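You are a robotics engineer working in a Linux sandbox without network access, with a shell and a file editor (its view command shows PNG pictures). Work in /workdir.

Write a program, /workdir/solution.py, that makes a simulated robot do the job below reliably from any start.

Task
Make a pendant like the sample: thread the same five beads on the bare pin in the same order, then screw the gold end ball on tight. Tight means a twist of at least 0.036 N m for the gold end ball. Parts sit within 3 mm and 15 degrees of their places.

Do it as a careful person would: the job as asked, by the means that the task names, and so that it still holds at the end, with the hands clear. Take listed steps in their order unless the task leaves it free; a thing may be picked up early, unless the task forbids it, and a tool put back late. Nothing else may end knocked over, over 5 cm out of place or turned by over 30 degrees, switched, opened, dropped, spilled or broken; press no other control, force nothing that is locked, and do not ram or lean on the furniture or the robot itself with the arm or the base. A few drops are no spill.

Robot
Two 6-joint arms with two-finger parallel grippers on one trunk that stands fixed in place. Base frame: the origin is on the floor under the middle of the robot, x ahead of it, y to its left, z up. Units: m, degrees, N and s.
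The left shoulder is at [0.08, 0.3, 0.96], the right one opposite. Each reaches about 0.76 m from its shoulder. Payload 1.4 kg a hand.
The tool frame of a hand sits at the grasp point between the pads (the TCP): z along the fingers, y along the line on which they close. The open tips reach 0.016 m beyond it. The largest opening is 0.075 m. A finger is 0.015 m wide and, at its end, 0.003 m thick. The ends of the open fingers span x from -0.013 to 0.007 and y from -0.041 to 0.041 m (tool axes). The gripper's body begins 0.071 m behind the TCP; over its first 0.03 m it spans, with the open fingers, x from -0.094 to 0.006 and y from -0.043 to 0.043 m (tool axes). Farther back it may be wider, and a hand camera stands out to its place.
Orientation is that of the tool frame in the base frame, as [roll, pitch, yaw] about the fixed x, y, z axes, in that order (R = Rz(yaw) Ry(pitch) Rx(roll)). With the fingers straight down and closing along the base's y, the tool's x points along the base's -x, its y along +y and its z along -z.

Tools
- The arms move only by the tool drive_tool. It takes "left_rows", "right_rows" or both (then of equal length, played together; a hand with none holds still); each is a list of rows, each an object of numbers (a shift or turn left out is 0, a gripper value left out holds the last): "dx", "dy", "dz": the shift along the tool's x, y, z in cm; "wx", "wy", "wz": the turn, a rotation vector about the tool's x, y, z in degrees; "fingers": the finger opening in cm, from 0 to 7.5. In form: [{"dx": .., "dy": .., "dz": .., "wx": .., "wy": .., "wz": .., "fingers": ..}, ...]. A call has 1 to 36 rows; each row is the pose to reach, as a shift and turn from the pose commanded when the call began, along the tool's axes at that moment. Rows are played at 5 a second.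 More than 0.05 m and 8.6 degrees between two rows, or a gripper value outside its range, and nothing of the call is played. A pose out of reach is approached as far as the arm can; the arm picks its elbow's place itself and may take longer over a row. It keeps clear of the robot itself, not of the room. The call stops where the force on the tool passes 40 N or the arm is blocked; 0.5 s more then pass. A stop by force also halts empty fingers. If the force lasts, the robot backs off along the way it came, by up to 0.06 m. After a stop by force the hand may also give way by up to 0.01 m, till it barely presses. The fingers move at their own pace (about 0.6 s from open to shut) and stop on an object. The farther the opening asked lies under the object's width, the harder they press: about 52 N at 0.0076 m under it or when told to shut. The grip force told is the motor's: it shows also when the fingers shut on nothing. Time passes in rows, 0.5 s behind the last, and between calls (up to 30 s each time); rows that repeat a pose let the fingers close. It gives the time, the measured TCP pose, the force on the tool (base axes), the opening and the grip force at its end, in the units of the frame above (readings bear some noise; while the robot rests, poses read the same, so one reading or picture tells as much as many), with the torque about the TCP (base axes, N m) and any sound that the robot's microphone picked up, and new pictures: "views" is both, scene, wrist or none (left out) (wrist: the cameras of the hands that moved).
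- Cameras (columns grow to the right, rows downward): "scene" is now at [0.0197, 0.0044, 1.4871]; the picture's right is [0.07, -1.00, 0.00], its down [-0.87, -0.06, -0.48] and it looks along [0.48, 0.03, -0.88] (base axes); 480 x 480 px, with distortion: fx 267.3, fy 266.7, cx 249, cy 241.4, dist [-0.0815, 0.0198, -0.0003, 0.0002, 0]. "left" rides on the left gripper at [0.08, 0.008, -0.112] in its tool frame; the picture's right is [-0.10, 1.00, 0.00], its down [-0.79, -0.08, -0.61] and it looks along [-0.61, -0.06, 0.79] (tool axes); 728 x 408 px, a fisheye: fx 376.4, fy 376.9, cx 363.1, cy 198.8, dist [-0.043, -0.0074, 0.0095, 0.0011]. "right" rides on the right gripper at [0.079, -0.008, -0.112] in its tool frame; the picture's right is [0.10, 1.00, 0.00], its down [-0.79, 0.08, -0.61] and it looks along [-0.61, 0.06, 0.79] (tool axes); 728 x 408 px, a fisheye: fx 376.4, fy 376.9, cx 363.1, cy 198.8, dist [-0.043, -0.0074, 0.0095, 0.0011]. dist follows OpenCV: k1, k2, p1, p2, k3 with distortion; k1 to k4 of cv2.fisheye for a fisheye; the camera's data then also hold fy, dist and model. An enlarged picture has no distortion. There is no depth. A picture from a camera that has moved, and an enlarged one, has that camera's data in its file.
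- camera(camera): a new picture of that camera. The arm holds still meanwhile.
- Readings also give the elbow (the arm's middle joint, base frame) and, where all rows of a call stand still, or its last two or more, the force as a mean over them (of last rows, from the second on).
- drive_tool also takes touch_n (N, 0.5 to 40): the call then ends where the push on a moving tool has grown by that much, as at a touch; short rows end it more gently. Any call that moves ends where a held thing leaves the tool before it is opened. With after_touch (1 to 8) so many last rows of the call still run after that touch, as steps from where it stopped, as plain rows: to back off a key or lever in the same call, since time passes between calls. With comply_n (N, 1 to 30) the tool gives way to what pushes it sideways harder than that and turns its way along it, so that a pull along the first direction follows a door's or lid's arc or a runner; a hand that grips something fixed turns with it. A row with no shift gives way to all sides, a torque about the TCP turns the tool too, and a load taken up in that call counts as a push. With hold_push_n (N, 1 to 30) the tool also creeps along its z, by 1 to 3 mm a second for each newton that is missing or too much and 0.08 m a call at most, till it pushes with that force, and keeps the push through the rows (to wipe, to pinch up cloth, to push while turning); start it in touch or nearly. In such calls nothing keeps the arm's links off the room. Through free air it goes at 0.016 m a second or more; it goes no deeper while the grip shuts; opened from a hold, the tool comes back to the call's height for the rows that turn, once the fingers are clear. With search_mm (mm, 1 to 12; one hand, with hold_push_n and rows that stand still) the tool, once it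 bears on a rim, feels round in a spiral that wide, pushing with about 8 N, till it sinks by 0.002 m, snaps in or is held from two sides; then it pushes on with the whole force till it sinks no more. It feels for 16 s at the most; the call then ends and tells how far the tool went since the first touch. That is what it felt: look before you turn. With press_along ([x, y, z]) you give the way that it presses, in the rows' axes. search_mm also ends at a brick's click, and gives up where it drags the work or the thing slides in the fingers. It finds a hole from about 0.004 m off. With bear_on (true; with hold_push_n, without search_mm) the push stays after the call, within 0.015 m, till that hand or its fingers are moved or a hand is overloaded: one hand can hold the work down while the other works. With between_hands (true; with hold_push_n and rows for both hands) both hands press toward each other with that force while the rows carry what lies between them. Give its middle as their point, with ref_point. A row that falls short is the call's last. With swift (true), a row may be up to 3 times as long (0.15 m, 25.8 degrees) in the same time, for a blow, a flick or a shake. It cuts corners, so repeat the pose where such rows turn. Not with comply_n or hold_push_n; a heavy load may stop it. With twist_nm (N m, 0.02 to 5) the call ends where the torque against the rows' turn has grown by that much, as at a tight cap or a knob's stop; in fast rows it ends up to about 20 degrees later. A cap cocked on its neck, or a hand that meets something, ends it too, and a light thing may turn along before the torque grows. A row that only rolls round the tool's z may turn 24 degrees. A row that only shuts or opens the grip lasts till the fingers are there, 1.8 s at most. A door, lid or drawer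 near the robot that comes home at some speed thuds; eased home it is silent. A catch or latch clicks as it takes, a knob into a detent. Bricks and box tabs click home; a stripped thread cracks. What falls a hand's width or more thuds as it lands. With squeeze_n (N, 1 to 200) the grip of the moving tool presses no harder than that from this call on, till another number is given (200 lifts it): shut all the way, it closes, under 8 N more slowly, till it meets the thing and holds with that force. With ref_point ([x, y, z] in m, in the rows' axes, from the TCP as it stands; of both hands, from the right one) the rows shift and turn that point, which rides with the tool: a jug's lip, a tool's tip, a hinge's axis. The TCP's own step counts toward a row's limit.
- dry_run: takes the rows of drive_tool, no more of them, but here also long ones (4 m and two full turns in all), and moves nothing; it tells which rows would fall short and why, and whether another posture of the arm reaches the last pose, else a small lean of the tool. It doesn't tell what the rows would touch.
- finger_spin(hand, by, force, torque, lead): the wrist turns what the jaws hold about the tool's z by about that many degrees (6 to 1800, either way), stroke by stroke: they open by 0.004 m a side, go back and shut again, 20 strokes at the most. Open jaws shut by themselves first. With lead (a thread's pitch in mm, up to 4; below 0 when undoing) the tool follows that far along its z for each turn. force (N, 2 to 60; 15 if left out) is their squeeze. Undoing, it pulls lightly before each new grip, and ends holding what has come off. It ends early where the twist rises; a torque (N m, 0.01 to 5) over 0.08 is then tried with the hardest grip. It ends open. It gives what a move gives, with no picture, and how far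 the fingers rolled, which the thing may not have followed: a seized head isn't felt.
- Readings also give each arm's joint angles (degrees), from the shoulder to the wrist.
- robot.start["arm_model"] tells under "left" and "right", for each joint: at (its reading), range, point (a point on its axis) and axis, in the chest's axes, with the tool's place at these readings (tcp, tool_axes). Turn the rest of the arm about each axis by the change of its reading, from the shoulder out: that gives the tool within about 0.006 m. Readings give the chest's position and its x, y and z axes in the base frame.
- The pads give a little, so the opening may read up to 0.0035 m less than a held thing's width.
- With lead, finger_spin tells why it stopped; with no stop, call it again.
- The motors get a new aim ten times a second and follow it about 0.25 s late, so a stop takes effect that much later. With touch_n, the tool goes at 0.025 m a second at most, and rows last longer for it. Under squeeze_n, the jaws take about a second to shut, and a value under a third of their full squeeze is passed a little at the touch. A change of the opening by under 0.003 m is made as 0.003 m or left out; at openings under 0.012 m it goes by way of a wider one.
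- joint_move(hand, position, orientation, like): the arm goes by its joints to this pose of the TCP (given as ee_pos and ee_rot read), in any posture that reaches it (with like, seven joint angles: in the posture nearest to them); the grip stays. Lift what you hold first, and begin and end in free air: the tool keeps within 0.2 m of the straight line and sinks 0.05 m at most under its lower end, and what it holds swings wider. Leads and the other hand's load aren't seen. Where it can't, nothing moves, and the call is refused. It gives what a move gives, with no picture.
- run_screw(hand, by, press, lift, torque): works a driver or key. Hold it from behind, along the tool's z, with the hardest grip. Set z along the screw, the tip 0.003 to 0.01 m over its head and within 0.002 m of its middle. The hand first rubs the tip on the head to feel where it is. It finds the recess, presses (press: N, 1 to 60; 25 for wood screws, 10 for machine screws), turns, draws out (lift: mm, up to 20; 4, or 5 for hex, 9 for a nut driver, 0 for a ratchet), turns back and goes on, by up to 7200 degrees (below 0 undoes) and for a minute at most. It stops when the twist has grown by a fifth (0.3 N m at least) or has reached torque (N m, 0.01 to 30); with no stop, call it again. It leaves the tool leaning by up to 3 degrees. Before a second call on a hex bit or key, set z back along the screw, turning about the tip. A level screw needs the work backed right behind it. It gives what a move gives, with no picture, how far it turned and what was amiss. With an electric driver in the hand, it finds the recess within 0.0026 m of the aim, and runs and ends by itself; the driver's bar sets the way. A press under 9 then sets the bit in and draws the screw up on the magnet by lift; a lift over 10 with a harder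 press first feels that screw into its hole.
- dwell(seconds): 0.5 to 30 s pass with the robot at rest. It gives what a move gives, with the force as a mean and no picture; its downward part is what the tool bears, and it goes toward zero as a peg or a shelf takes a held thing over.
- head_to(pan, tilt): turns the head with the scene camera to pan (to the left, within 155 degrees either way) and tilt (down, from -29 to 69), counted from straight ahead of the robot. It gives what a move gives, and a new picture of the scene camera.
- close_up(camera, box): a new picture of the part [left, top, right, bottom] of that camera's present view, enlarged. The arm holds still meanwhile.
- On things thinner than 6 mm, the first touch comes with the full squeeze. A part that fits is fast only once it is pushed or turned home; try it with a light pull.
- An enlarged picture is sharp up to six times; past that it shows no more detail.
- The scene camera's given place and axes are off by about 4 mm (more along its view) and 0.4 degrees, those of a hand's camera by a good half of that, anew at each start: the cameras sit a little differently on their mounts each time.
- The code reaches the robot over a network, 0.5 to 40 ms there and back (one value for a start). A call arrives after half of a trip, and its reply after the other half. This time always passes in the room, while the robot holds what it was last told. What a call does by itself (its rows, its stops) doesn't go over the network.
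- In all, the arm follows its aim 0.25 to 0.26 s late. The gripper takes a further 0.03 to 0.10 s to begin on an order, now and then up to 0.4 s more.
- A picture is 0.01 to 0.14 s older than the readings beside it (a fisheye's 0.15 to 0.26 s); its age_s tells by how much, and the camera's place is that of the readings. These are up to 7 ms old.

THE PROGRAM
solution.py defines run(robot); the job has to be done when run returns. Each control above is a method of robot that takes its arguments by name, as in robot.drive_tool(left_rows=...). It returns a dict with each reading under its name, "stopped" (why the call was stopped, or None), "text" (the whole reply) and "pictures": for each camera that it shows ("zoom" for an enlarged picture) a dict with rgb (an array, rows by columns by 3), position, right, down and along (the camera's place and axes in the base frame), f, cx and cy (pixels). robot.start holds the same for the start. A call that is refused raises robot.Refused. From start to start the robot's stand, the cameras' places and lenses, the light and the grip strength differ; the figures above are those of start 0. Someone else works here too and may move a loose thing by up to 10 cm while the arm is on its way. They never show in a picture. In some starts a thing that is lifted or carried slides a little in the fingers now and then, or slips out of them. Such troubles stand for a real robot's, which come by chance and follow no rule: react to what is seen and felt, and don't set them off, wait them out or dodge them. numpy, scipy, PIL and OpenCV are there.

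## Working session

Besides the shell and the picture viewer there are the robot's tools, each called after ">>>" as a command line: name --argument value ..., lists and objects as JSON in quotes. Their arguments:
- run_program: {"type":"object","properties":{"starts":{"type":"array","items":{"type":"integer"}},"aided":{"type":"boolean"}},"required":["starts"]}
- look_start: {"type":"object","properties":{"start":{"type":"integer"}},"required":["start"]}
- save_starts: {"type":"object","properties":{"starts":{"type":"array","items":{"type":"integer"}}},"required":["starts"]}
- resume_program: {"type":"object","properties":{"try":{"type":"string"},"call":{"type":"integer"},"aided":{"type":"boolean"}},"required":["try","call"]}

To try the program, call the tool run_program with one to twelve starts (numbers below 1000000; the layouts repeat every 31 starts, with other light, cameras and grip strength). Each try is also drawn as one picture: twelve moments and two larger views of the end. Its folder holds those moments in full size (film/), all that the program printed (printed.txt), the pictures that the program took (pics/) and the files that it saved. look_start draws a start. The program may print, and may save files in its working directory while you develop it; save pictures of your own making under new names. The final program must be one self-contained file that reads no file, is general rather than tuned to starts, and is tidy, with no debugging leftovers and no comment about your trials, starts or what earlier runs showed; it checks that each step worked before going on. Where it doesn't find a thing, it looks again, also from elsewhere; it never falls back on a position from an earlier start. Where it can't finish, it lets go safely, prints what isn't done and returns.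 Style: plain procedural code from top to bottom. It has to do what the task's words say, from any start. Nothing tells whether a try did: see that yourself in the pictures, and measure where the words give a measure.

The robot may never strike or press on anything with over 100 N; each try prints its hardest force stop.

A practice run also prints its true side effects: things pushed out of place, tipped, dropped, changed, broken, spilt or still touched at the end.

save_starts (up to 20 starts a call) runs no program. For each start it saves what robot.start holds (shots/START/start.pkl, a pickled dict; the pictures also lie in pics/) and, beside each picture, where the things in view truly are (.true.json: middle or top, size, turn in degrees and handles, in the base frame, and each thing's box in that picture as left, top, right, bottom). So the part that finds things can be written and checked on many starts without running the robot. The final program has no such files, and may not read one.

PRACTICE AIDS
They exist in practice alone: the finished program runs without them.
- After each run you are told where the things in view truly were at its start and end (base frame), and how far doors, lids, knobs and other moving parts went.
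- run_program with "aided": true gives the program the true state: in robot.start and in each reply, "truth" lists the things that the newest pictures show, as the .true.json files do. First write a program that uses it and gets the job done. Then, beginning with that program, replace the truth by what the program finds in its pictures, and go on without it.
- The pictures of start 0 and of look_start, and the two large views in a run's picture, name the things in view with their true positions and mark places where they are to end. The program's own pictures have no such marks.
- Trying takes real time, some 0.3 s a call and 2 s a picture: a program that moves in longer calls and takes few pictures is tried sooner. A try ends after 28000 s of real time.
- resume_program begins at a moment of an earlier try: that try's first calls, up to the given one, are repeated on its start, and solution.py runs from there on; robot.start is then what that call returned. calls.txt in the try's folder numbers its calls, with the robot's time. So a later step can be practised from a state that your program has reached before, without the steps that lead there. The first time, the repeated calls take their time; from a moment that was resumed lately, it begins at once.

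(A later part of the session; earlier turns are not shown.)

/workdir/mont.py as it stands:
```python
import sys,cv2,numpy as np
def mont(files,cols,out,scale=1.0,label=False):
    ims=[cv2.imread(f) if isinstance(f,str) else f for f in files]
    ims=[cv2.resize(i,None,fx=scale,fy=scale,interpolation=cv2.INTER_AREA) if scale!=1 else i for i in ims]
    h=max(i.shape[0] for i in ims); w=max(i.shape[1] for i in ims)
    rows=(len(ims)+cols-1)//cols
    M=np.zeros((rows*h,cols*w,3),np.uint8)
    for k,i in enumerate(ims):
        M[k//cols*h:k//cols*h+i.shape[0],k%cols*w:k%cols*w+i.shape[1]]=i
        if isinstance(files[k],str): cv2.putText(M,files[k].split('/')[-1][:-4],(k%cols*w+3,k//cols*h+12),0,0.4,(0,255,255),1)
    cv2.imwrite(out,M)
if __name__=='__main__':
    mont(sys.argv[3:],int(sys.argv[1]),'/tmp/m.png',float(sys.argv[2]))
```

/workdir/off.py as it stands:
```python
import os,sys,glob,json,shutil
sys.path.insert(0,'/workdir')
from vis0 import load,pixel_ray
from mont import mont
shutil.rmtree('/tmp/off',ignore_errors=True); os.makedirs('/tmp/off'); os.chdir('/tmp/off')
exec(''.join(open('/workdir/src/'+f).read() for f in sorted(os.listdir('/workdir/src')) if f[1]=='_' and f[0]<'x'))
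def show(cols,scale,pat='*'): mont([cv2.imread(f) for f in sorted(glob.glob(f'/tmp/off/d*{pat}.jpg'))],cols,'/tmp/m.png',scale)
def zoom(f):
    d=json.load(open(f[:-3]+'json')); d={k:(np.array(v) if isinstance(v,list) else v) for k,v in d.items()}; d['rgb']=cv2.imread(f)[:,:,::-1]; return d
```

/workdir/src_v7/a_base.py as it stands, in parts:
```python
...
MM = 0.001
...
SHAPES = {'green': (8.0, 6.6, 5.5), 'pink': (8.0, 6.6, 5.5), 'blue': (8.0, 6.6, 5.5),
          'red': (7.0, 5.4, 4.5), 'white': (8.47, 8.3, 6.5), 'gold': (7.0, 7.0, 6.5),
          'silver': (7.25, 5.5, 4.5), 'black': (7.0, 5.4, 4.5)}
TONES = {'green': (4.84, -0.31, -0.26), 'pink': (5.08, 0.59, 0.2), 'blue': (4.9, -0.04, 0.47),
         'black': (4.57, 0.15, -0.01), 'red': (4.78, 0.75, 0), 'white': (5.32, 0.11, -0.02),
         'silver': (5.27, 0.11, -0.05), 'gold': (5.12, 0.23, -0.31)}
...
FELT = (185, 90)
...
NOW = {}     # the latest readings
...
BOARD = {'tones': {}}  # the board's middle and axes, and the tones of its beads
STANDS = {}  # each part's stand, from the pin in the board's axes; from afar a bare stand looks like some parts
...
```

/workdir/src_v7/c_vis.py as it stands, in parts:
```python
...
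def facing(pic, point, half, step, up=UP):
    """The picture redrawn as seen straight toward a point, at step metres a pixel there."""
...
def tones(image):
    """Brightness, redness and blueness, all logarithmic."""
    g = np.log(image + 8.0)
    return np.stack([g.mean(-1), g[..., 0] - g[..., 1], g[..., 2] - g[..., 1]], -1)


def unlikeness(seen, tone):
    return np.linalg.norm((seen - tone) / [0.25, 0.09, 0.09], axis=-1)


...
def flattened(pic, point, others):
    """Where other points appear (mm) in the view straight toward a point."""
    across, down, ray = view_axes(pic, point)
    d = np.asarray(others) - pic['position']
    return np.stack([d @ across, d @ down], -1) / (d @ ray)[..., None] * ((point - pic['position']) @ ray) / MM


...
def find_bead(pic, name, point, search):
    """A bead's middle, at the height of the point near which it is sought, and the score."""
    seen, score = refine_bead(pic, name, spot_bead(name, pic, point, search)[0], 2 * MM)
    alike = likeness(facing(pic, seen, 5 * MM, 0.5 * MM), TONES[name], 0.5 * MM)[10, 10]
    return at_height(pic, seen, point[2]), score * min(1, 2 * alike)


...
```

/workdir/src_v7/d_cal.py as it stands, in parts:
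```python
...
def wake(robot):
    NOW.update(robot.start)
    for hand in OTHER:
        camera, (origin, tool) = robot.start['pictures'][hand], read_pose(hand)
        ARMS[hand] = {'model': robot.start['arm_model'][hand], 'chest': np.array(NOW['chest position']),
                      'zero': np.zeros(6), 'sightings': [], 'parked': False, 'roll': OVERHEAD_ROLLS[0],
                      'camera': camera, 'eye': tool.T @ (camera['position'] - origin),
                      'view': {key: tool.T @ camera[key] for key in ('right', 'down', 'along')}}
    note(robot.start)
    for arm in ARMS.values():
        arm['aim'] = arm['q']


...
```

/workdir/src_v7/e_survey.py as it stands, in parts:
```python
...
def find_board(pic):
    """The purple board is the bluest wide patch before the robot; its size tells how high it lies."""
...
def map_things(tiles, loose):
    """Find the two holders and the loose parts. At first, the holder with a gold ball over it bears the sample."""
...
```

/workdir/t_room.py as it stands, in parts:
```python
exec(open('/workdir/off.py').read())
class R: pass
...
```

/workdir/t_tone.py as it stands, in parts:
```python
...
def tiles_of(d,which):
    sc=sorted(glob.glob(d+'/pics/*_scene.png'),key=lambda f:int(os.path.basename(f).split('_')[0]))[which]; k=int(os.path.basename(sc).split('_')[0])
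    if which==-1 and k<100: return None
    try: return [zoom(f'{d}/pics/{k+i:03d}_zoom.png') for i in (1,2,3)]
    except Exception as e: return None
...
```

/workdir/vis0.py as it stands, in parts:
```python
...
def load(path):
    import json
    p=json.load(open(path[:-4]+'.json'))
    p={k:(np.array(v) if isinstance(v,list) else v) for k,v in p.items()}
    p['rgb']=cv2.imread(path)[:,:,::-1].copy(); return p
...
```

```bash
cd /workdir; for d in runs/043_start*; do echo -n "${d##*start}: "; grep -E "HAND|FAILED" $d/dbg.txt | awk '{printf "%s ", ($2=="HAND"?$3:"F")}'; echo; done; grep -B3 FAILED runs/043_start*/dbg.txt | grep gap | sed 's/.*start//; s/dbg.txt//; s/holder.*score//' | awk '{print}' | sed -E 's/holder.*\(\[/([/' | cut -c1-110 | awk 'NR%3!=1'
```

```text
1062: green silver white pink F black F gold 
2157: green F silver white pink F black gold 
3087: green silver white pink black gold 
310: green silver white pink black gold F 
4031: green silver F white pink black gold 
404: green silver F white pink black gold 
498: green silver white pink black gold 
592: green silver F white pink F F black F F gold 
686: green silver white F pink black F F gold 
780: green silver white F F F pink black gold 
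874: green silver white pink black gold F 
968: green silver white pink black gold 
1062/- 262.7   gap 5.4 off [ 0.1  -0.54] lag -3.3 ([0, 0, 14], 1)
1062/- 264.0   gap 4.7 off [ 0.97 -1.59] lag 3.0 ([-1, 1, 13], 1)
1062/- 309.5   gap 9.4 off [-1.19  1.46] lag 5.4 ([2, -2, 16], 3)
2157/-  76.2   gap 8.5 off [-0.55 -0.31] lag -1.7 ([2, 1, 15], 1)
2157/-  78.7   gap 3.1 off [-1.91 -1.51] lag 3.0 ([2, 1, 10], 1)
2157/- 244.3   gap 7.5 off [ 0.19 -0.2 ] lag -2.6 ([1, 1, 13], 0)
2157/- 247.0   gap 2.4 off [-1.56 -1.96] lag 2.4 ([1, 1, 9], 1)
310/- 389.4   gap 7.1 off [-0.34 -0.39] lag -1.4 ([1, 1, 13], 3)
310/- 392.1   gap 4.0 off [-1.   -1.13] lag 5.5 ([2, 2, 11], 3)
4031/- 157.9   gap 8.8 off [-0.52  0.1 ] lag -1.2 ([1, -1, 14], 2)
4031/- 160.5   gap 2.8 off [-1.73  0.79] lag 2.6 ([1, 0, 8], 1)
404/- 157.3   gap 6.6 off [-0.59  0.36] lag -3.1 ([1, -1, 12], 2)
404/- 160.2   gap 3.7 off [-1.32  0.93] lag 4.0 ([1, 0, 10], 2)
592/- 119.7   gap 8.6 off [ 0.61 -1.32] lag -1.1 ([1, 1, 14], 1)
592/- 123.8   gap 4.1 off [-1.18 -1.33] lag 1.4 ([0, -1, 10], 1)
592/- 230.3   gap 7.0 off [0.91 0.9 ] lag -2.7 ([0, -1, 15], 1)
592/- 234.7   gap 5.8 off [-2.38 -1.74] lag 2.5 ([1, 0, 14], 0)
592/- 241.0   gap 9.8 off [3.16 0.56] lag -1.2 ([-2, 0, 17], 1)
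592/- 245.2   gap 5.5 off [-0.57 -1.45] lag 2.8 ([1, 1, 13], 1)
592/- 296.7   gap 8.4 off [-1.27 -1.32] lag -0.8 ([2, 1, 17], 0)
592/- 300.9   gap 6.7 off [-1.29 -0.77] lag 4.4 ([2, 1, 16], 0)
592/- 307.6   gap 10.2 off [ 4.41 -0.68] lag -0.8 ([-3, 1, 18], 0)
592/- 311.8   gap 5.7 off [-0.62 -1.46] lag 3.3 ([1, 1, 14], 1)
686/- 163.1   gap 9.7 off [1.74 3.28] lag -1.3 ([-1, -3, 16], 6)
686/- 167.3   gap 5.4 off [-1.27 -0.83] lag 2.6 ([1, 0, 11], 5)
686/- 276.2   gap 6.4 off [ 0.6  -0.66] lag -1.2 ([0, 1, 12], 1)
686/- 280.4   gap 7.6 off [-1.08 -0.95] lag 5.6 ([2, 1, 13], 1)
686/- 289.9   gap 9.6 off [-1.13  0.01] lag -0.3 ([2, 1, 15], 1)
686/- 294.2   gap 5.3 off [0.89 1.14] lag 3.1 ([0, -1, 10], 0)
780/- 225.9   gap 10.1 off [-0.54  0.75] lag 0.0 ([1, -1, 18], 1)
780/- 230.3   gap 5.7 off [-1.08  0.93] lag 3.2 ([1, -1, 14], 1)
780/- 251.6   gap 9.2 off [-1.06 -0.81] lag -1.6 ([1, 1, 17], 1)
780/- 256.2   gap 6.3 off [-0.49  2.05] lag 2.7 ([0, 0, 14], 0)
780/- 265.7   gap 6.3 off [ 1.25 -0.2 ] lag -2.2 ([0, 0, 14], 1)
780/- 270.0   gap 6.9 off [-0.96  1.39] lag 4.0 ([1, -1, 15], 1)
874/- 356.2   gap 9.3 off [ 3.06 -0.14] lag -1.7 ([-2, 1, 16], 1)
874/- 360.7   gap 5.9 off [-0.9  -1.71] lag 2.6 ([0, 0, 13], 2)
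```

```bash
cd /workdir; cat > t_lead.py <<'EOF'
import sys
exec(open('/workdir/off.py').read().replace("'/tmp/off'","'/tmp/off'+sys.argv[1]"))
keep=lambda *a:None
def tiles_of(d,which):
    sc=sorted(glob.glob(d+'/pics/*_scene.png'),key=lambda f:int(os.path.basename(f).split('_')[0]))[which]; k=int(os.path.basename(sc).split('_')[0])
    return [zoom(f'{d}/pics/{k+i:03d}_zoom.png') for i in (1,2,3)]
OUT=[]
def scan(tiles, spot, height, taken):
    finds = []
    for along in np.linspace(-5, 5, 6) / 6 * FELT[0] * MM:
        for across in np.linspace(-2, 2, 3) / 3 * FELT[1] * MM:
            pic = tiles[int(along > 0)]
            place, score = spot(pic, BOARD['middle'] + BOARD['axes'] @ [along, across, height], 32 * MM)
            clear = [np.linalg.norm(flattened(pic, place, np.linspace(foot, top, 12)), axis=1).min() > radius for foot, top, radius in taken]
            if all(clear) and (np.abs((place - BOARD['middle']) @ BOARD['axes'][:, :2]) / MM < FELT).all():
                finds.append((score, place, pic))
    finds.sort(key=lambda f:-f[0]); sec=[f for f in finds if np.linalg.norm(f[1]-finds[0][1])>0.02][0]
    OUT.append(f"{getattr(spot,'args',['hol'])[0][:3]} {finds[0][0]:.2f}/{sec[0]:.2f}")
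    return finds[0][1:]
for d in (sorted(glob.glob('/workdir/runs/03[78]_start*'))+sorted(glob.glob('/workdir/runs/043_start*')))[int(sys.argv[1])::2]:
    a=tiles_of(d,1)
    NOW['chest position']=[0,0,.96]; BOARD.clear(); BOARD['tones']={}; STANDS.clear(); OUT.clear()
    find_board(a[0]) and map_things(a[1:],SHAPES)
    print(d.split('start')[1].rjust(5),' '.join(OUT[1:]),flush=True)
EOF
(OMP_NUM_THREADS=1 python3 t_lead.py 0 > /tmp/l0.txt & OMP_NUM_THREADS=1 python3 t_lead.py 1 > /tmp/l1.txt; wait); cat /tmp/l0.txt /tmp/l1.txt
```

```text
   10 hol 0.61/0.39 gre 0.62/0.02 pin 0.61/0.20 blu 0.66/0.02 red 0.61/0.01 whi 0.73/0.31 gol 0.53/0.21 sil 0.49/0.33 bla 0.45/0.25Traceback (most recent call last):
  File "/workdir/t_lead.py", line 21, in <module>
    a=tiles_of(d,1)
  File "/workdir/t_lead.py", line 6, in tiles_of
    return [zoom(f'{d}/pics/{k+i:03d}_zoom.png') for i in (1,2,3)]
            ~~~~^^^^^^^^^^^^^^^^^^^^^^^^^^^^^^^^
  File "<string>", line 9, in zoom
FileNotFoundError: [Errno 2] No such file or directory: '/workdir/runs/037_start11/pics/011_zoom.json'
Traceback (most recent call last):
  File "/workdir/t_lead.py", line 21, in <module>
    a=tiles_of(d,1)
  File "/workdir/t_lead.py", line 6, in tiles_of
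    return [zoom(f'{d}/pics/{k+i:03d}_zoom.png') for i in (1,2,3)]
            ~~~~^^^^^^^^^^^^^^^^^^^^^^^^^^^^^^^^
  File "<string>", line 9, in zoom
FileNotFoundError: [Errno 2] No such file or directory: '/workdir/runs/037_start12/pics/011_zoom.json'
```

```bash
cd /workdir; python3 - <<'EOF'
s=open('t_lead.py').read()
s=s.replace("""    a=tiles_of(d,1)
""","""    for w in (1,2,3):
        try: a=tiles_of(d,w); break
        except Exception: pass
""")
open('t_lead.py','w').write(s)
EOF
(OMP_NUM_THREADS=1 python3 t_lead.py 0 > /tmp/l0.txt & OMP_NUM_THREADS=1 python3 t_lead.py 1 > /tmp/l1.txt; wait); cat /tmp/l0.txt /tmp/l1.txt
```

```text
   10 hol 0.61/0.39 gre 0.62/0.02 pin 0.61/0.20 blu 0.66/0.02 red 0.61/0.01 whi 0.73/0.31 gol 0.53/0.21 sil 0.49/0.33 bla 0.45/0.25
   12 hol 0.61/0.39 gre 0.69/0.03 pin 0.69/0.19 blu 0.72/0.02 red 0.67/0.01 whi 0.81/0.31 gol 0.61/0.29 sil 0.53/0.33 bla 0.46/0.34
   15 hol 0.60/0.35 gre 0.65/0.03 pin 0.68/0.21 blu 0.71/0.02 red 0.67/0.01 whi 0.80/0.30 gol 0.56/0.16 sil 0.45/0.33 bla 0.37/0.22
   19 hol 0.64/0.40 gre 0.64/0.03 pin 0.67/0.24 blu 0.69/0.02 red 0.65/0.01 whi 0.78/0.29 gol 0.57/0.17 sil 0.53/0.32 bla 0.42/0.30
   23 hol 0.61/0.36 gre 0.63/0.03 pin 0.65/0.24 blu 0.68/0.02 red 0.63/0.01 whi 0.77/0.32 gol 0.58/0.16 sil 0.53/0.32 bla 0.38/0.31
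   27 hol 0.62/0.34 gre 0.60/0.02 pin 0.62/0.28 blu 0.65/0.02 red 0.60/0.01 whi 0.74/0.34 gol 0.48/0.13 sil 0.45/0.33 bla 0.44/0.29
 1003 hol 0.62/0.39 gre 0.62/0.02 pin 0.64/0.23 blu 0.70/0.02 red 0.64/0.01 whi 0.76/0.29 gol 0.57/0.17 sil 0.51/0.32 bla 0.37/0.26
  257 hol 0.64/0.37 gre 0.66/0.03 pin 0.67/0.23 blu 0.72/0.02 red 0.66/0.01 whi 0.78/0.31 gol 0.55/0.18 sil 0.50/0.32 bla 0.42/0.25
 5210 hol 0.60/0.41 gre 0.65/0.02 pin 0.66/0.25 blu 0.66/0.02 red 0.63/0.01 whi 0.75/0.28 gol 0.54/0.12 sil 0.44/0.32 bla 0.44/0.21
 1062 hol 0.55/0.35 gre 0.65/0.03 pin 0.64/0.19 blu 0.69/0.02 red 0.65/0.01 whi 0.78/0.31 gol 0.58/0.22 sil 0.50/0.34 bla 0.47/0.26
 3087 hol 0.53/0.38 gre 0.64/0.02 pin 0.70/0.23 blu 0.72/0.02 red 0.67/0.01 whi 0.81/0.31 gol 0.59/0.19 sil 0.56/0.28 bla 0.39/0.27
 4031 hol 0.59/0.34 gre 0.59/0.02 pin 0.59/0.20 blu 0.66/0.02 red 0.62/0.01 whi 0.68/0.31 gol 0.55/0.18 sil 0.45/0.31 bla 0.43/0.27
  498 hol 0.62/0.39 gre 0.62/0.02 pin 0.65/0.25 blu 0.66/0.04 red 0.64/0.01 whi 0.72/0.29 gol 0.53/0.14 sil 0.38/0.35 bla 0.41/0.31
  686 hol 0.67/0.41 gre 0.65/0.03 pin 0.67/0.28 blu 0.69/0.02 red 0.65/0.01 whi 0.79/0.32 gol 0.55/0.21 sil 0.50/0.34 bla 0.41/0.29
  874 hol 0.60/0.39 gre 0.68/0.03 pin 0.71/0.23 blu 0.73/0.02 red 0.68/0.01 whi 0.81/0.34 gol 0.58/0.23 sil 0.50/0.32 bla 0.43/0.20
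   11 hol 0.62/0.43 gre 0.66/0.02 pin 0.67/0.11 blu 0.72/0.01 red 0.70/0.01 whi 0.77/0.35 gol 0.57/0.23 sil 0.53/0.33 bla 0.44/0.31
   14 hol 0.56/0.34 gre 0.68/0.03 pin 0.71/0.13 blu 0.75/0.02 red 0.69/0.01 whi 0.82/0.33 gol 0.54/0.19 sil 0.51/0.33 bla 0.40/0.29
   16 hol 0.60/0.25 gre 0.61/0.03 pin 0.64/0.32 blu 0.66/0.02 red 0.62/0.01 whi 0.72/0.32 gol 0.54/0.15 sil 0.52/0.33 bla 0.39/0.34
   22 hol 0.59/0.36 gre 0.56/0.02 pin 0.57/0.35 blu 0.63/0.03 red 0.60/0.01 whi 0.71/0.32 gol 0.49/0.17 sil 0.51/0.31 bla 0.43/0.33
   24 hol 0.58/0.38 gre 0.67/0.03 pin 0.69/0.15 blu 0.74/0.02 red 0.69/0.01 whi 0.81/0.30 gol 0.63/0.23 sil 0.54/0.31 bla 0.45/0.26
    8 hol 0.61/0.34 gre 0.65/0.02 pin 0.66/0.15 blu 0.71/0.01 red 0.65/0.01 whi 0.76/0.31 gol 0.53/0.24 sil 0.45/0.34 bla 0.41/0.22
  131 hol 0.62/0.36 gre 0.64/0.02 pin 0.66/0.17 blu 0.70/0.02 red 0.65/0.01 whi 0.78/0.26 gol 0.55/0.18 sil 0.51/0.32 bla 0.44/0.27
   41 hol 0.63/0.42 gre 0.63/0.02 pin 0.63/0.26 blu 0.66/0.02 red 0.64/0.01 whi 0.73/0.27 gol 0.56/0.15 sil 0.50/0.33 bla 0.43/0.29
77777 hol 0.60/0.36 gre 0.65/0.02 pin 0.67/0.25 blu 0.73/0.02 red 0.67/0.01 whi 0.78/0.35 gol 0.57/0.21 sil 0.57/0.33 bla 0.41/0.30
 2157 hol 0.50/0.41 gre 0.66/0.02 pin 0.69/0.17 blu 0.72/0.01 red 0.68/0.01 whi 0.78/0.30 gol 0.60/0.21 sil 0.51/0.28 bla 0.42/0.23
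  310 hol 0.63/0.36 gre 0.68/0.02 pin 0.68/0.23 blu 0.70/0.02 red 0.64/0.01 whi 0.80/0.29 gol 0.55/0.18 sil 0.46/0.34 bla 0.46/0.25
  404 hol 0.64/0.29 gre 0.66/0.02 pin 0.68/0.16 blu 0.72/0.02 red 0.67/0.01 whi 0.78/0.33 gol 0.57/0.19 sil 0.57/0.32 bla 0.46/0.28
  592 hol 0.62/0.39 gre 0.63/0.03 pin 0.67/0.28 blu 0.70/0.02 red 0.65/0.01 whi 0.79/0.31 gol 0.58/0.17 sil 0.55/0.27 bla 0.38/0.28
  780 hol 0.60/0.39 gre 0.65/0.03 pin 0.65/0.25 blu 0.67/0.02 red 0.66/0.01 whi 0.73/0.28 gol 0.57/0.21 sil 0.49/0.33 bla 0.47/0.26
  968 hol 0.63/0.19 gre 0.62/0.03 pin 0.61/0.18 blu 0.68/0.02 red 0.62/0.01 whi 0.74/0.34 gol 0.55/0.19 sil 0.56/0.34 bla 0.41/0.28
```

```bash
cd /workdir; python3 - <<'EOF'
s=open('t_lead.py').read()
i=s.index("    finds.sort(")
j=s.index("for d in (sorted")
s=s[:i]+'''    finds.sort(key=lambda f:-f[0]); name=getattr(spot,'args',['hol'])[0]
    if name in SHAPES:
        rows=[]
        for sc,pl,pic in [finds[0]]+[f for f in finds if np.linalg.norm(f[1]-finds[0][1])>0.02][:6]:
            image = facing(pic, pl, 0.85 * SHAPES[name][0] * MM, 0.25 * MM)
            radii = np.hypot(*(np.indices(image.shape[:2]) / (len(image) // 2) - 1))
            tone = np.median(tones(image)[(radii > 0.6) & (radii < 1)], 0)
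            rows.append(np.r_[sc,unlikeness(tone,TONES[name]),tone,((pl-BOARD['middle'])/MM)[:2]])
        OUT.append((name,np.array(rows)))
    return finds[0][1:]
ALL={}
'''+s[j:]
s=s.replace("    print(d.split('start')[1].rjust(5),' '.join(OUT[1:]),flush=True)","    ALL[d.split('start')[1]]=dict(OUT)\npickle.dump(ALL,open(f'/tmp/lead{sys.argv[1]}.pkl','wb'))")
open('t_lead2.py','w').write(s)
EOF
(OMP_NUM_THREADS=1 python3 t_lead2.py 0 & OMP_NUM_THREADS=1 python3 t_lead2.py 1; wait); cat > t_lead3.py <<'EOF'
import pickle,numpy as np
np.set_printoptions(precision=2,suppress=True,linewidth=200)
A={**pickle.load(open('/tmp/lead0.pkl','rb')),**pickle.load(open('/tmp/lead1.pkl','rb'))}
for n in A['10']:
    t=np.array([a[n][0] for a in A.values()]); s=np.array([a[n][1] for a in A.values()])
    print(n,'true u',t[:,1].min().round(2),t[:,1].max().round(2),t[:,2:5].mean(0),'2nd u',s[:,1].min().round(2),s[:,1].max().round(2),s[:,2:5].mean(0),'where',np.median(s[:,5:],0))
    for w in (1e9,2.2,1.8,1.5):
        r=[(a[n][0,0]/(1+(a[n][0,1]/w)**4))/max(a[n][1:,0]/(1+(a[n][1:,1]/w)**4)) for a in A.values()]
        print('      w',w,np.sort(r)[[0,1,2,len(r)//2]],end='')
    print()
EOF
python3 t_lead3.py
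```

```text
green true u 0.35 1.86 [ 4.83 -0.25 -0.22] 2nd u 5.15 6.06 [ 5.36  0.09 -0.02] where [-46.62 155.14]
      w 1000000000.0 [19.81 21.15 21.51 26.16]      w 2.2 [ 615.23  676.66  699.12 1083.57]      w 1.8 [1347.43 1453.48 1511.4  2303.13]      w 1.5 [2507.13 2662.08 2768.39 4332.53]
pink true u 0.25 1.28 [5.08 0.55 0.17] 2nd u 1.18 2.92 [4.83 0.58 0.03] where [-51.15 -64.24]
      w 1000000000.0 [1.61 2.02 2.23 2.97]      w 2.2 [2.66 2.79 3.01 5.28]      w 1.8 [3.05 3.75 3.97 7.94]      w 1.5 [ 3.54  5.42  5.48 13.72]
blue true u 0.25 1.13 [ 4.91 -0.03  0.43] 2nd u 3.84 6.7 [ 5.35  0.09 -0.02] where [-46.75 155.09]
      w 1000000000.0 [18.01 24.28 26.85 36.77]      w 2.2 [ 207.93  230.56  278.46 1612.97]      w 1.8 [ 434.77  481.16  586.11 3468.7 ]      w 1.5 [ 874.2   968.36 1178.68 7001.13]
red true u 0.39 1.7 [4.77 0.7  0.  ] 2nd u 5.29 6.84 [ 4.64  0.26 -0.17] where [ -59.   -152.96]
      w 1000000000.0 [52.92 54.54 55.31 70.89]      w 2.2 [1836.78 2383.57 2415.25 3433.19]      w 1.8 [3813.53 5192.03 5317.42 7293.36]      w 1.5 [ 7101.26  8350.05 10486.59 14332.83]
white true u 0.08 0.99 [ 5.35  0.09 -0.02] 2nd u 0.19 3.28 [ 5.1   0.15 -0.04] where [ -26.08 -129.83]
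      w 1000000000.0 [2.17 2.18 2.19 2.49]      w 2.2 [2.19 2.23 2.23 2.68]      w 1.8 [2.19 2.24 2.25 2.7 ]      w 1.5 [2.2  2.25 2.26 2.74]
gold true u 0.24 1.61 [ 5.02  0.25 -0.26] 2nd u 0.4 3.41 [ 5.14  0.22 -0.16] where [  86.28 -109.03]
      w 1000000000.0 [2.11 2.23 2.43 2.98]      w 2.2 [2.64 2.72 2.79 3.23]      w 1.8 [2.6  2.77 2.81 3.37]      w 1.5 [2.54 2.55 2.78 3.64]
silver true u 0.33 1.48 [ 5.14  0.14 -0.02] 2nd u 0.47 1.48 [ 5.41  0.09 -0.01] where [  -0.07 -137.4 ]
      w 1000000000.0 [1.08 1.34 1.35 1.58]      w 2.2 [0.91 1.25 1.28 1.56]      w 1.8 [0.77 1.16 1.19 1.5 ]      w 1.5 [0.6  1.02 1.05 1.55]
black true u 0.11 1.21 [ 4.55  0.16 -0.02] 2nd u 0.22 2.5 [ 4.62  0.21 -0.07] where [ -1.21 106.12]
      w 1000000000.0 [1.12 1.24 1.3  1.54]      w 2.2 [1.12 1.36 1.37 1.71]      w 1.8 [1.12 1.38 1.38 1.79]      w 1.5 [1.11 1.4  1.41 1.85]
```

```bash
cd /workdir; python3 - <<'EOF'
s=open('t_lead2.py').read()
s=s.replace("""            rows.append(np.r_[sc,unlikeness(tone,TONES[name]),tone,((pl-BOARD['middle'])/MM)[:2]])""",
"""            image = facing(pic, pl, 13 * MM, 0.5 * MM); radii = np.hypot(*(np.indices(image.shape[:2]) / (len(image) // 2) - 1))
            ring=tones(image)[(radii > 0.77) & (radii < 1)]
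            felt=np.median(tones(facing(pic,BOARD['middle'],0.08,2*MM)),(0,1))
            rows.append(np.r_[sc,find_bead(pic,name,pl,2*MM)[1],np.median(ring,0)-felt,((pl-BOARD['middle'])/MM)[:2],(unlikeness(ring,felt)<1.3).mean(),felt])""").replace("[:6]:","[:4]:").replace("if name in SHAPES:","if name in ('silver','black','white','gold'):")
open('t_lead2.py','w').write(s)
EOF
(OMP_NUM_THREADS=1 python3 t_lead2.py 0 & OMP_NUM_THREADS=1 python3 t_lead2.py 1; wait); cat > t_lead3.py <<'EOF'
import pickle,numpy as np
np.set_printoptions(precision=2,suppress=True,linewidth=200)
A={**pickle.load(open('/tmp/lead0.pkl','rb')),**pickle.load(open('/tmp/lead1.pkl','rb'))}
for n in A['10']:
    t=np.array([a[n][0] for a in A.values()]); s=np.array([a[n][1] for a in A.values()])
    print(n,'true min',t.min(0)[[0,1,2,3,4,7]],'max',t.max(0)[[0,1,2,3,4,7]],'felt',t[:,8:].mean(0),t[:,8:].std(0))
    for k in np.argsort(t[:,0]/s[:,0])[:(7 if n in('silver','black') else 1)]: print('    ',t[k,:2],s[k,:8])
    for nm,f in (('spot',lambda r:r[:,0]),('fine',lambda r:r[:,1]),('spot*share',lambda r:r[:,0]*r[:,7])):
        r=[f(a[n])[0]/f(a[n])[1:].max() for a in A.values()]
        print('   ',nm,np.sort(r)[[0,1,2,len(r)//2]],end='')
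    print()
EOF
python3 t_lead3.py
```

```text
white true min [ 0.68  0.68 -0.09 -0.   -0.02  0.78] max [0.82 0.84 0.05 0.02 0.01 0.83] felt [4.96 0.18 0.11] [0.08 0.03 0.04]
     [0.74 0.74] [   0.34    0.34    0.02   -0.01   -0.02    0.69 -103.1     0.6 ]
    spot [2.17 2.18 2.19 2.49]    fine [2.04 2.07 2.08 2.35]    spot*share [1.93 1.98 2.04 2.61]
gold true min [ 0.48  0.48 -0.14 -0.   -0.02  0.74] max [0.63 0.62 0.08 0.02 0.02 0.83] felt [4.95 0.18 0.11] [0.07 0.03 0.04]
     [0.61 0.61] [   0.29    0.51   -0.16   -0.     -0.02  -53.08 -108.29    0.73]
    spot [2.11 2.23 2.43 2.98]    fine [1.07 1.2  1.26 2.53]    spot*share [2.16 2.17 2.33 6.55]
silver true min [ 0.38  0.39 -0.17 -0.01 -0.03  0.73] max [ 0.57  0.57 -0.03  0.01  0.    0.85] felt [4.95 0.18 0.11] [0.07 0.03 0.04]
     [0.38 0.39] [   0.35    0.36    0.12   -0.01   -0.14    1.04 -138.38    0.2 ]
     [0.45 0.45] [   0.34    0.34    0.46   -0.08   -0.1    -1.04 -137.41    0.31]
     [0.45 0.45] [   0.33    0.33    0.35   -0.06   -0.12    3.14 -137.19    0.27]
     [0.44 0.44] [   0.32    0.33    0.15   -0.02   -0.16    0.75 -138.66    0.23]
     [0.45 0.44] [   0.33    0.35    0.12   -0.04   -0.13   -0.34 -137.38    0.26]
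     [0.46 0.46] [   0.34    0.34    0.28   -0.06   -0.14    0.99 -137.95    0.27]
     [0.45 0.44] [   0.31    0.32    0.2    -0.04   -0.1    -1.79 -138.81    0.31]
    spot [1.08 1.34 1.35 1.58]    fine [0.96 1.04 1.08 1.4 ]    spot*share [2.13 2.15 2.16 3.54]
black true min [ 0.37  0.4  -0.1  -0.   -0.01  0.8 ] max [ 0.47  0.53 -0.04  0.01  0.    0.86] felt [4.96 0.18 0.11] [0.08 0.03 0.04]
     [0.39 0.4 ] [   0.34    0.34   -0.13    0.     -0.02  -62.92 -109.06    0.82]
     [0.38 0.41] [   0.31    0.32   -0.11    0.01   -0.02  -60.76 -153.44    0.75]
     [0.43 0.46] [   0.33    0.35   -0.13    0.01   -0.02  -61.98 -153.92    0.71]
     [0.41 0.45] [   0.31    0.34    0.12   -0.01   -0.14    1.04 -138.38    0.2 ]
     [0.46 0.51] [   0.34    0.34   -0.09   -0.01   -0.1   -28.52 -175.82    0.48]
     [0.38 0.42] [  0.28   0.28  -0.09  -0.01  -0.02  17.83 109.16   0.75]
     [0.41 0.44] [  0.3    0.29  -0.06   0.01  -0.    18.22 148.35   0.76]
    spot [1.12 1.24 1.3  1.54]    fine [1.17 1.23 1.28 1.49]    spot*share [1.14 1.38 1.41 1.77]
```

```bash
cd /workdir; ls; wc -l src/*; cat mk.sh; diff -r src src_v7 && echo same
```

```text
__pycache__
an26.py
an28.py
an29.py
cal1.py
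cal2.py
cal3.py
calres.pkl
col.pkl
col1.py
d6.py
e1.py
e2.py
e3.py
e4.py
e5.py
e6.py
ed.py
kin.py
kin2.py
lib0.py
marg.py
mk.sh
mont.py
obs.pkl
off.py
pics
plot.py
runs
shots
sizes.py
solution.py
src
src_old
src_v2
src_v3
src_v4
src_v5
src_v6
src_v7
start0
summ.py
t27.py
t_absent.py
t_clear.py
t_clear2.py
t_fin.py
t_grip.py
t_lead.py
t_lead2.py
t_lead3.py
t_mouth.py
t_onpin.py
t_park.py
t_reach.py
t_roll.py
t_room.py
t_stack.py
t_stack2.py
t_survey.py
t_swing.py
t_tips.py
t_tips2.py
t_tips3.py
t_tone.py
tab.py
tips1.py
vis0.py
vis1.py
   97 src/a_base.py
  182 src/b_arm.py
  222 src/c_vis.py
  115 src/d_cal.py
  133 src/e_survey.py
  119 src/f_pick.py
   96 src/g_thread.py
   66 src/h_screw.py
  131 src/i_main.py
   13 src/x0.py
   92 src/x1.py
   24 src/x10.py
   27 src/x11.py
   33 src/x12.py
   34 src/x13.py
   43 src/x14.py
   30 src/x15.py
    9 src/x16.py
   17 src/x17.py
   11 src/x18.py
   22 src/x19.py
   33 src/x2.py
   25 src/x3.py
   84 src/x4.py
   27 src/x5.py
   39 src/x6.py
    9 src/x6b.py
   35 src/x7.py
    6 src/x7b.py
   21 src/x8.py
   40 src/x9.py
 1835 total
#!/bin/bash
cd /workdir/src && cat [a-i]_*.py "$@" > ../solution.py && cd .. && python3 -m py_compile solution.py
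same
```

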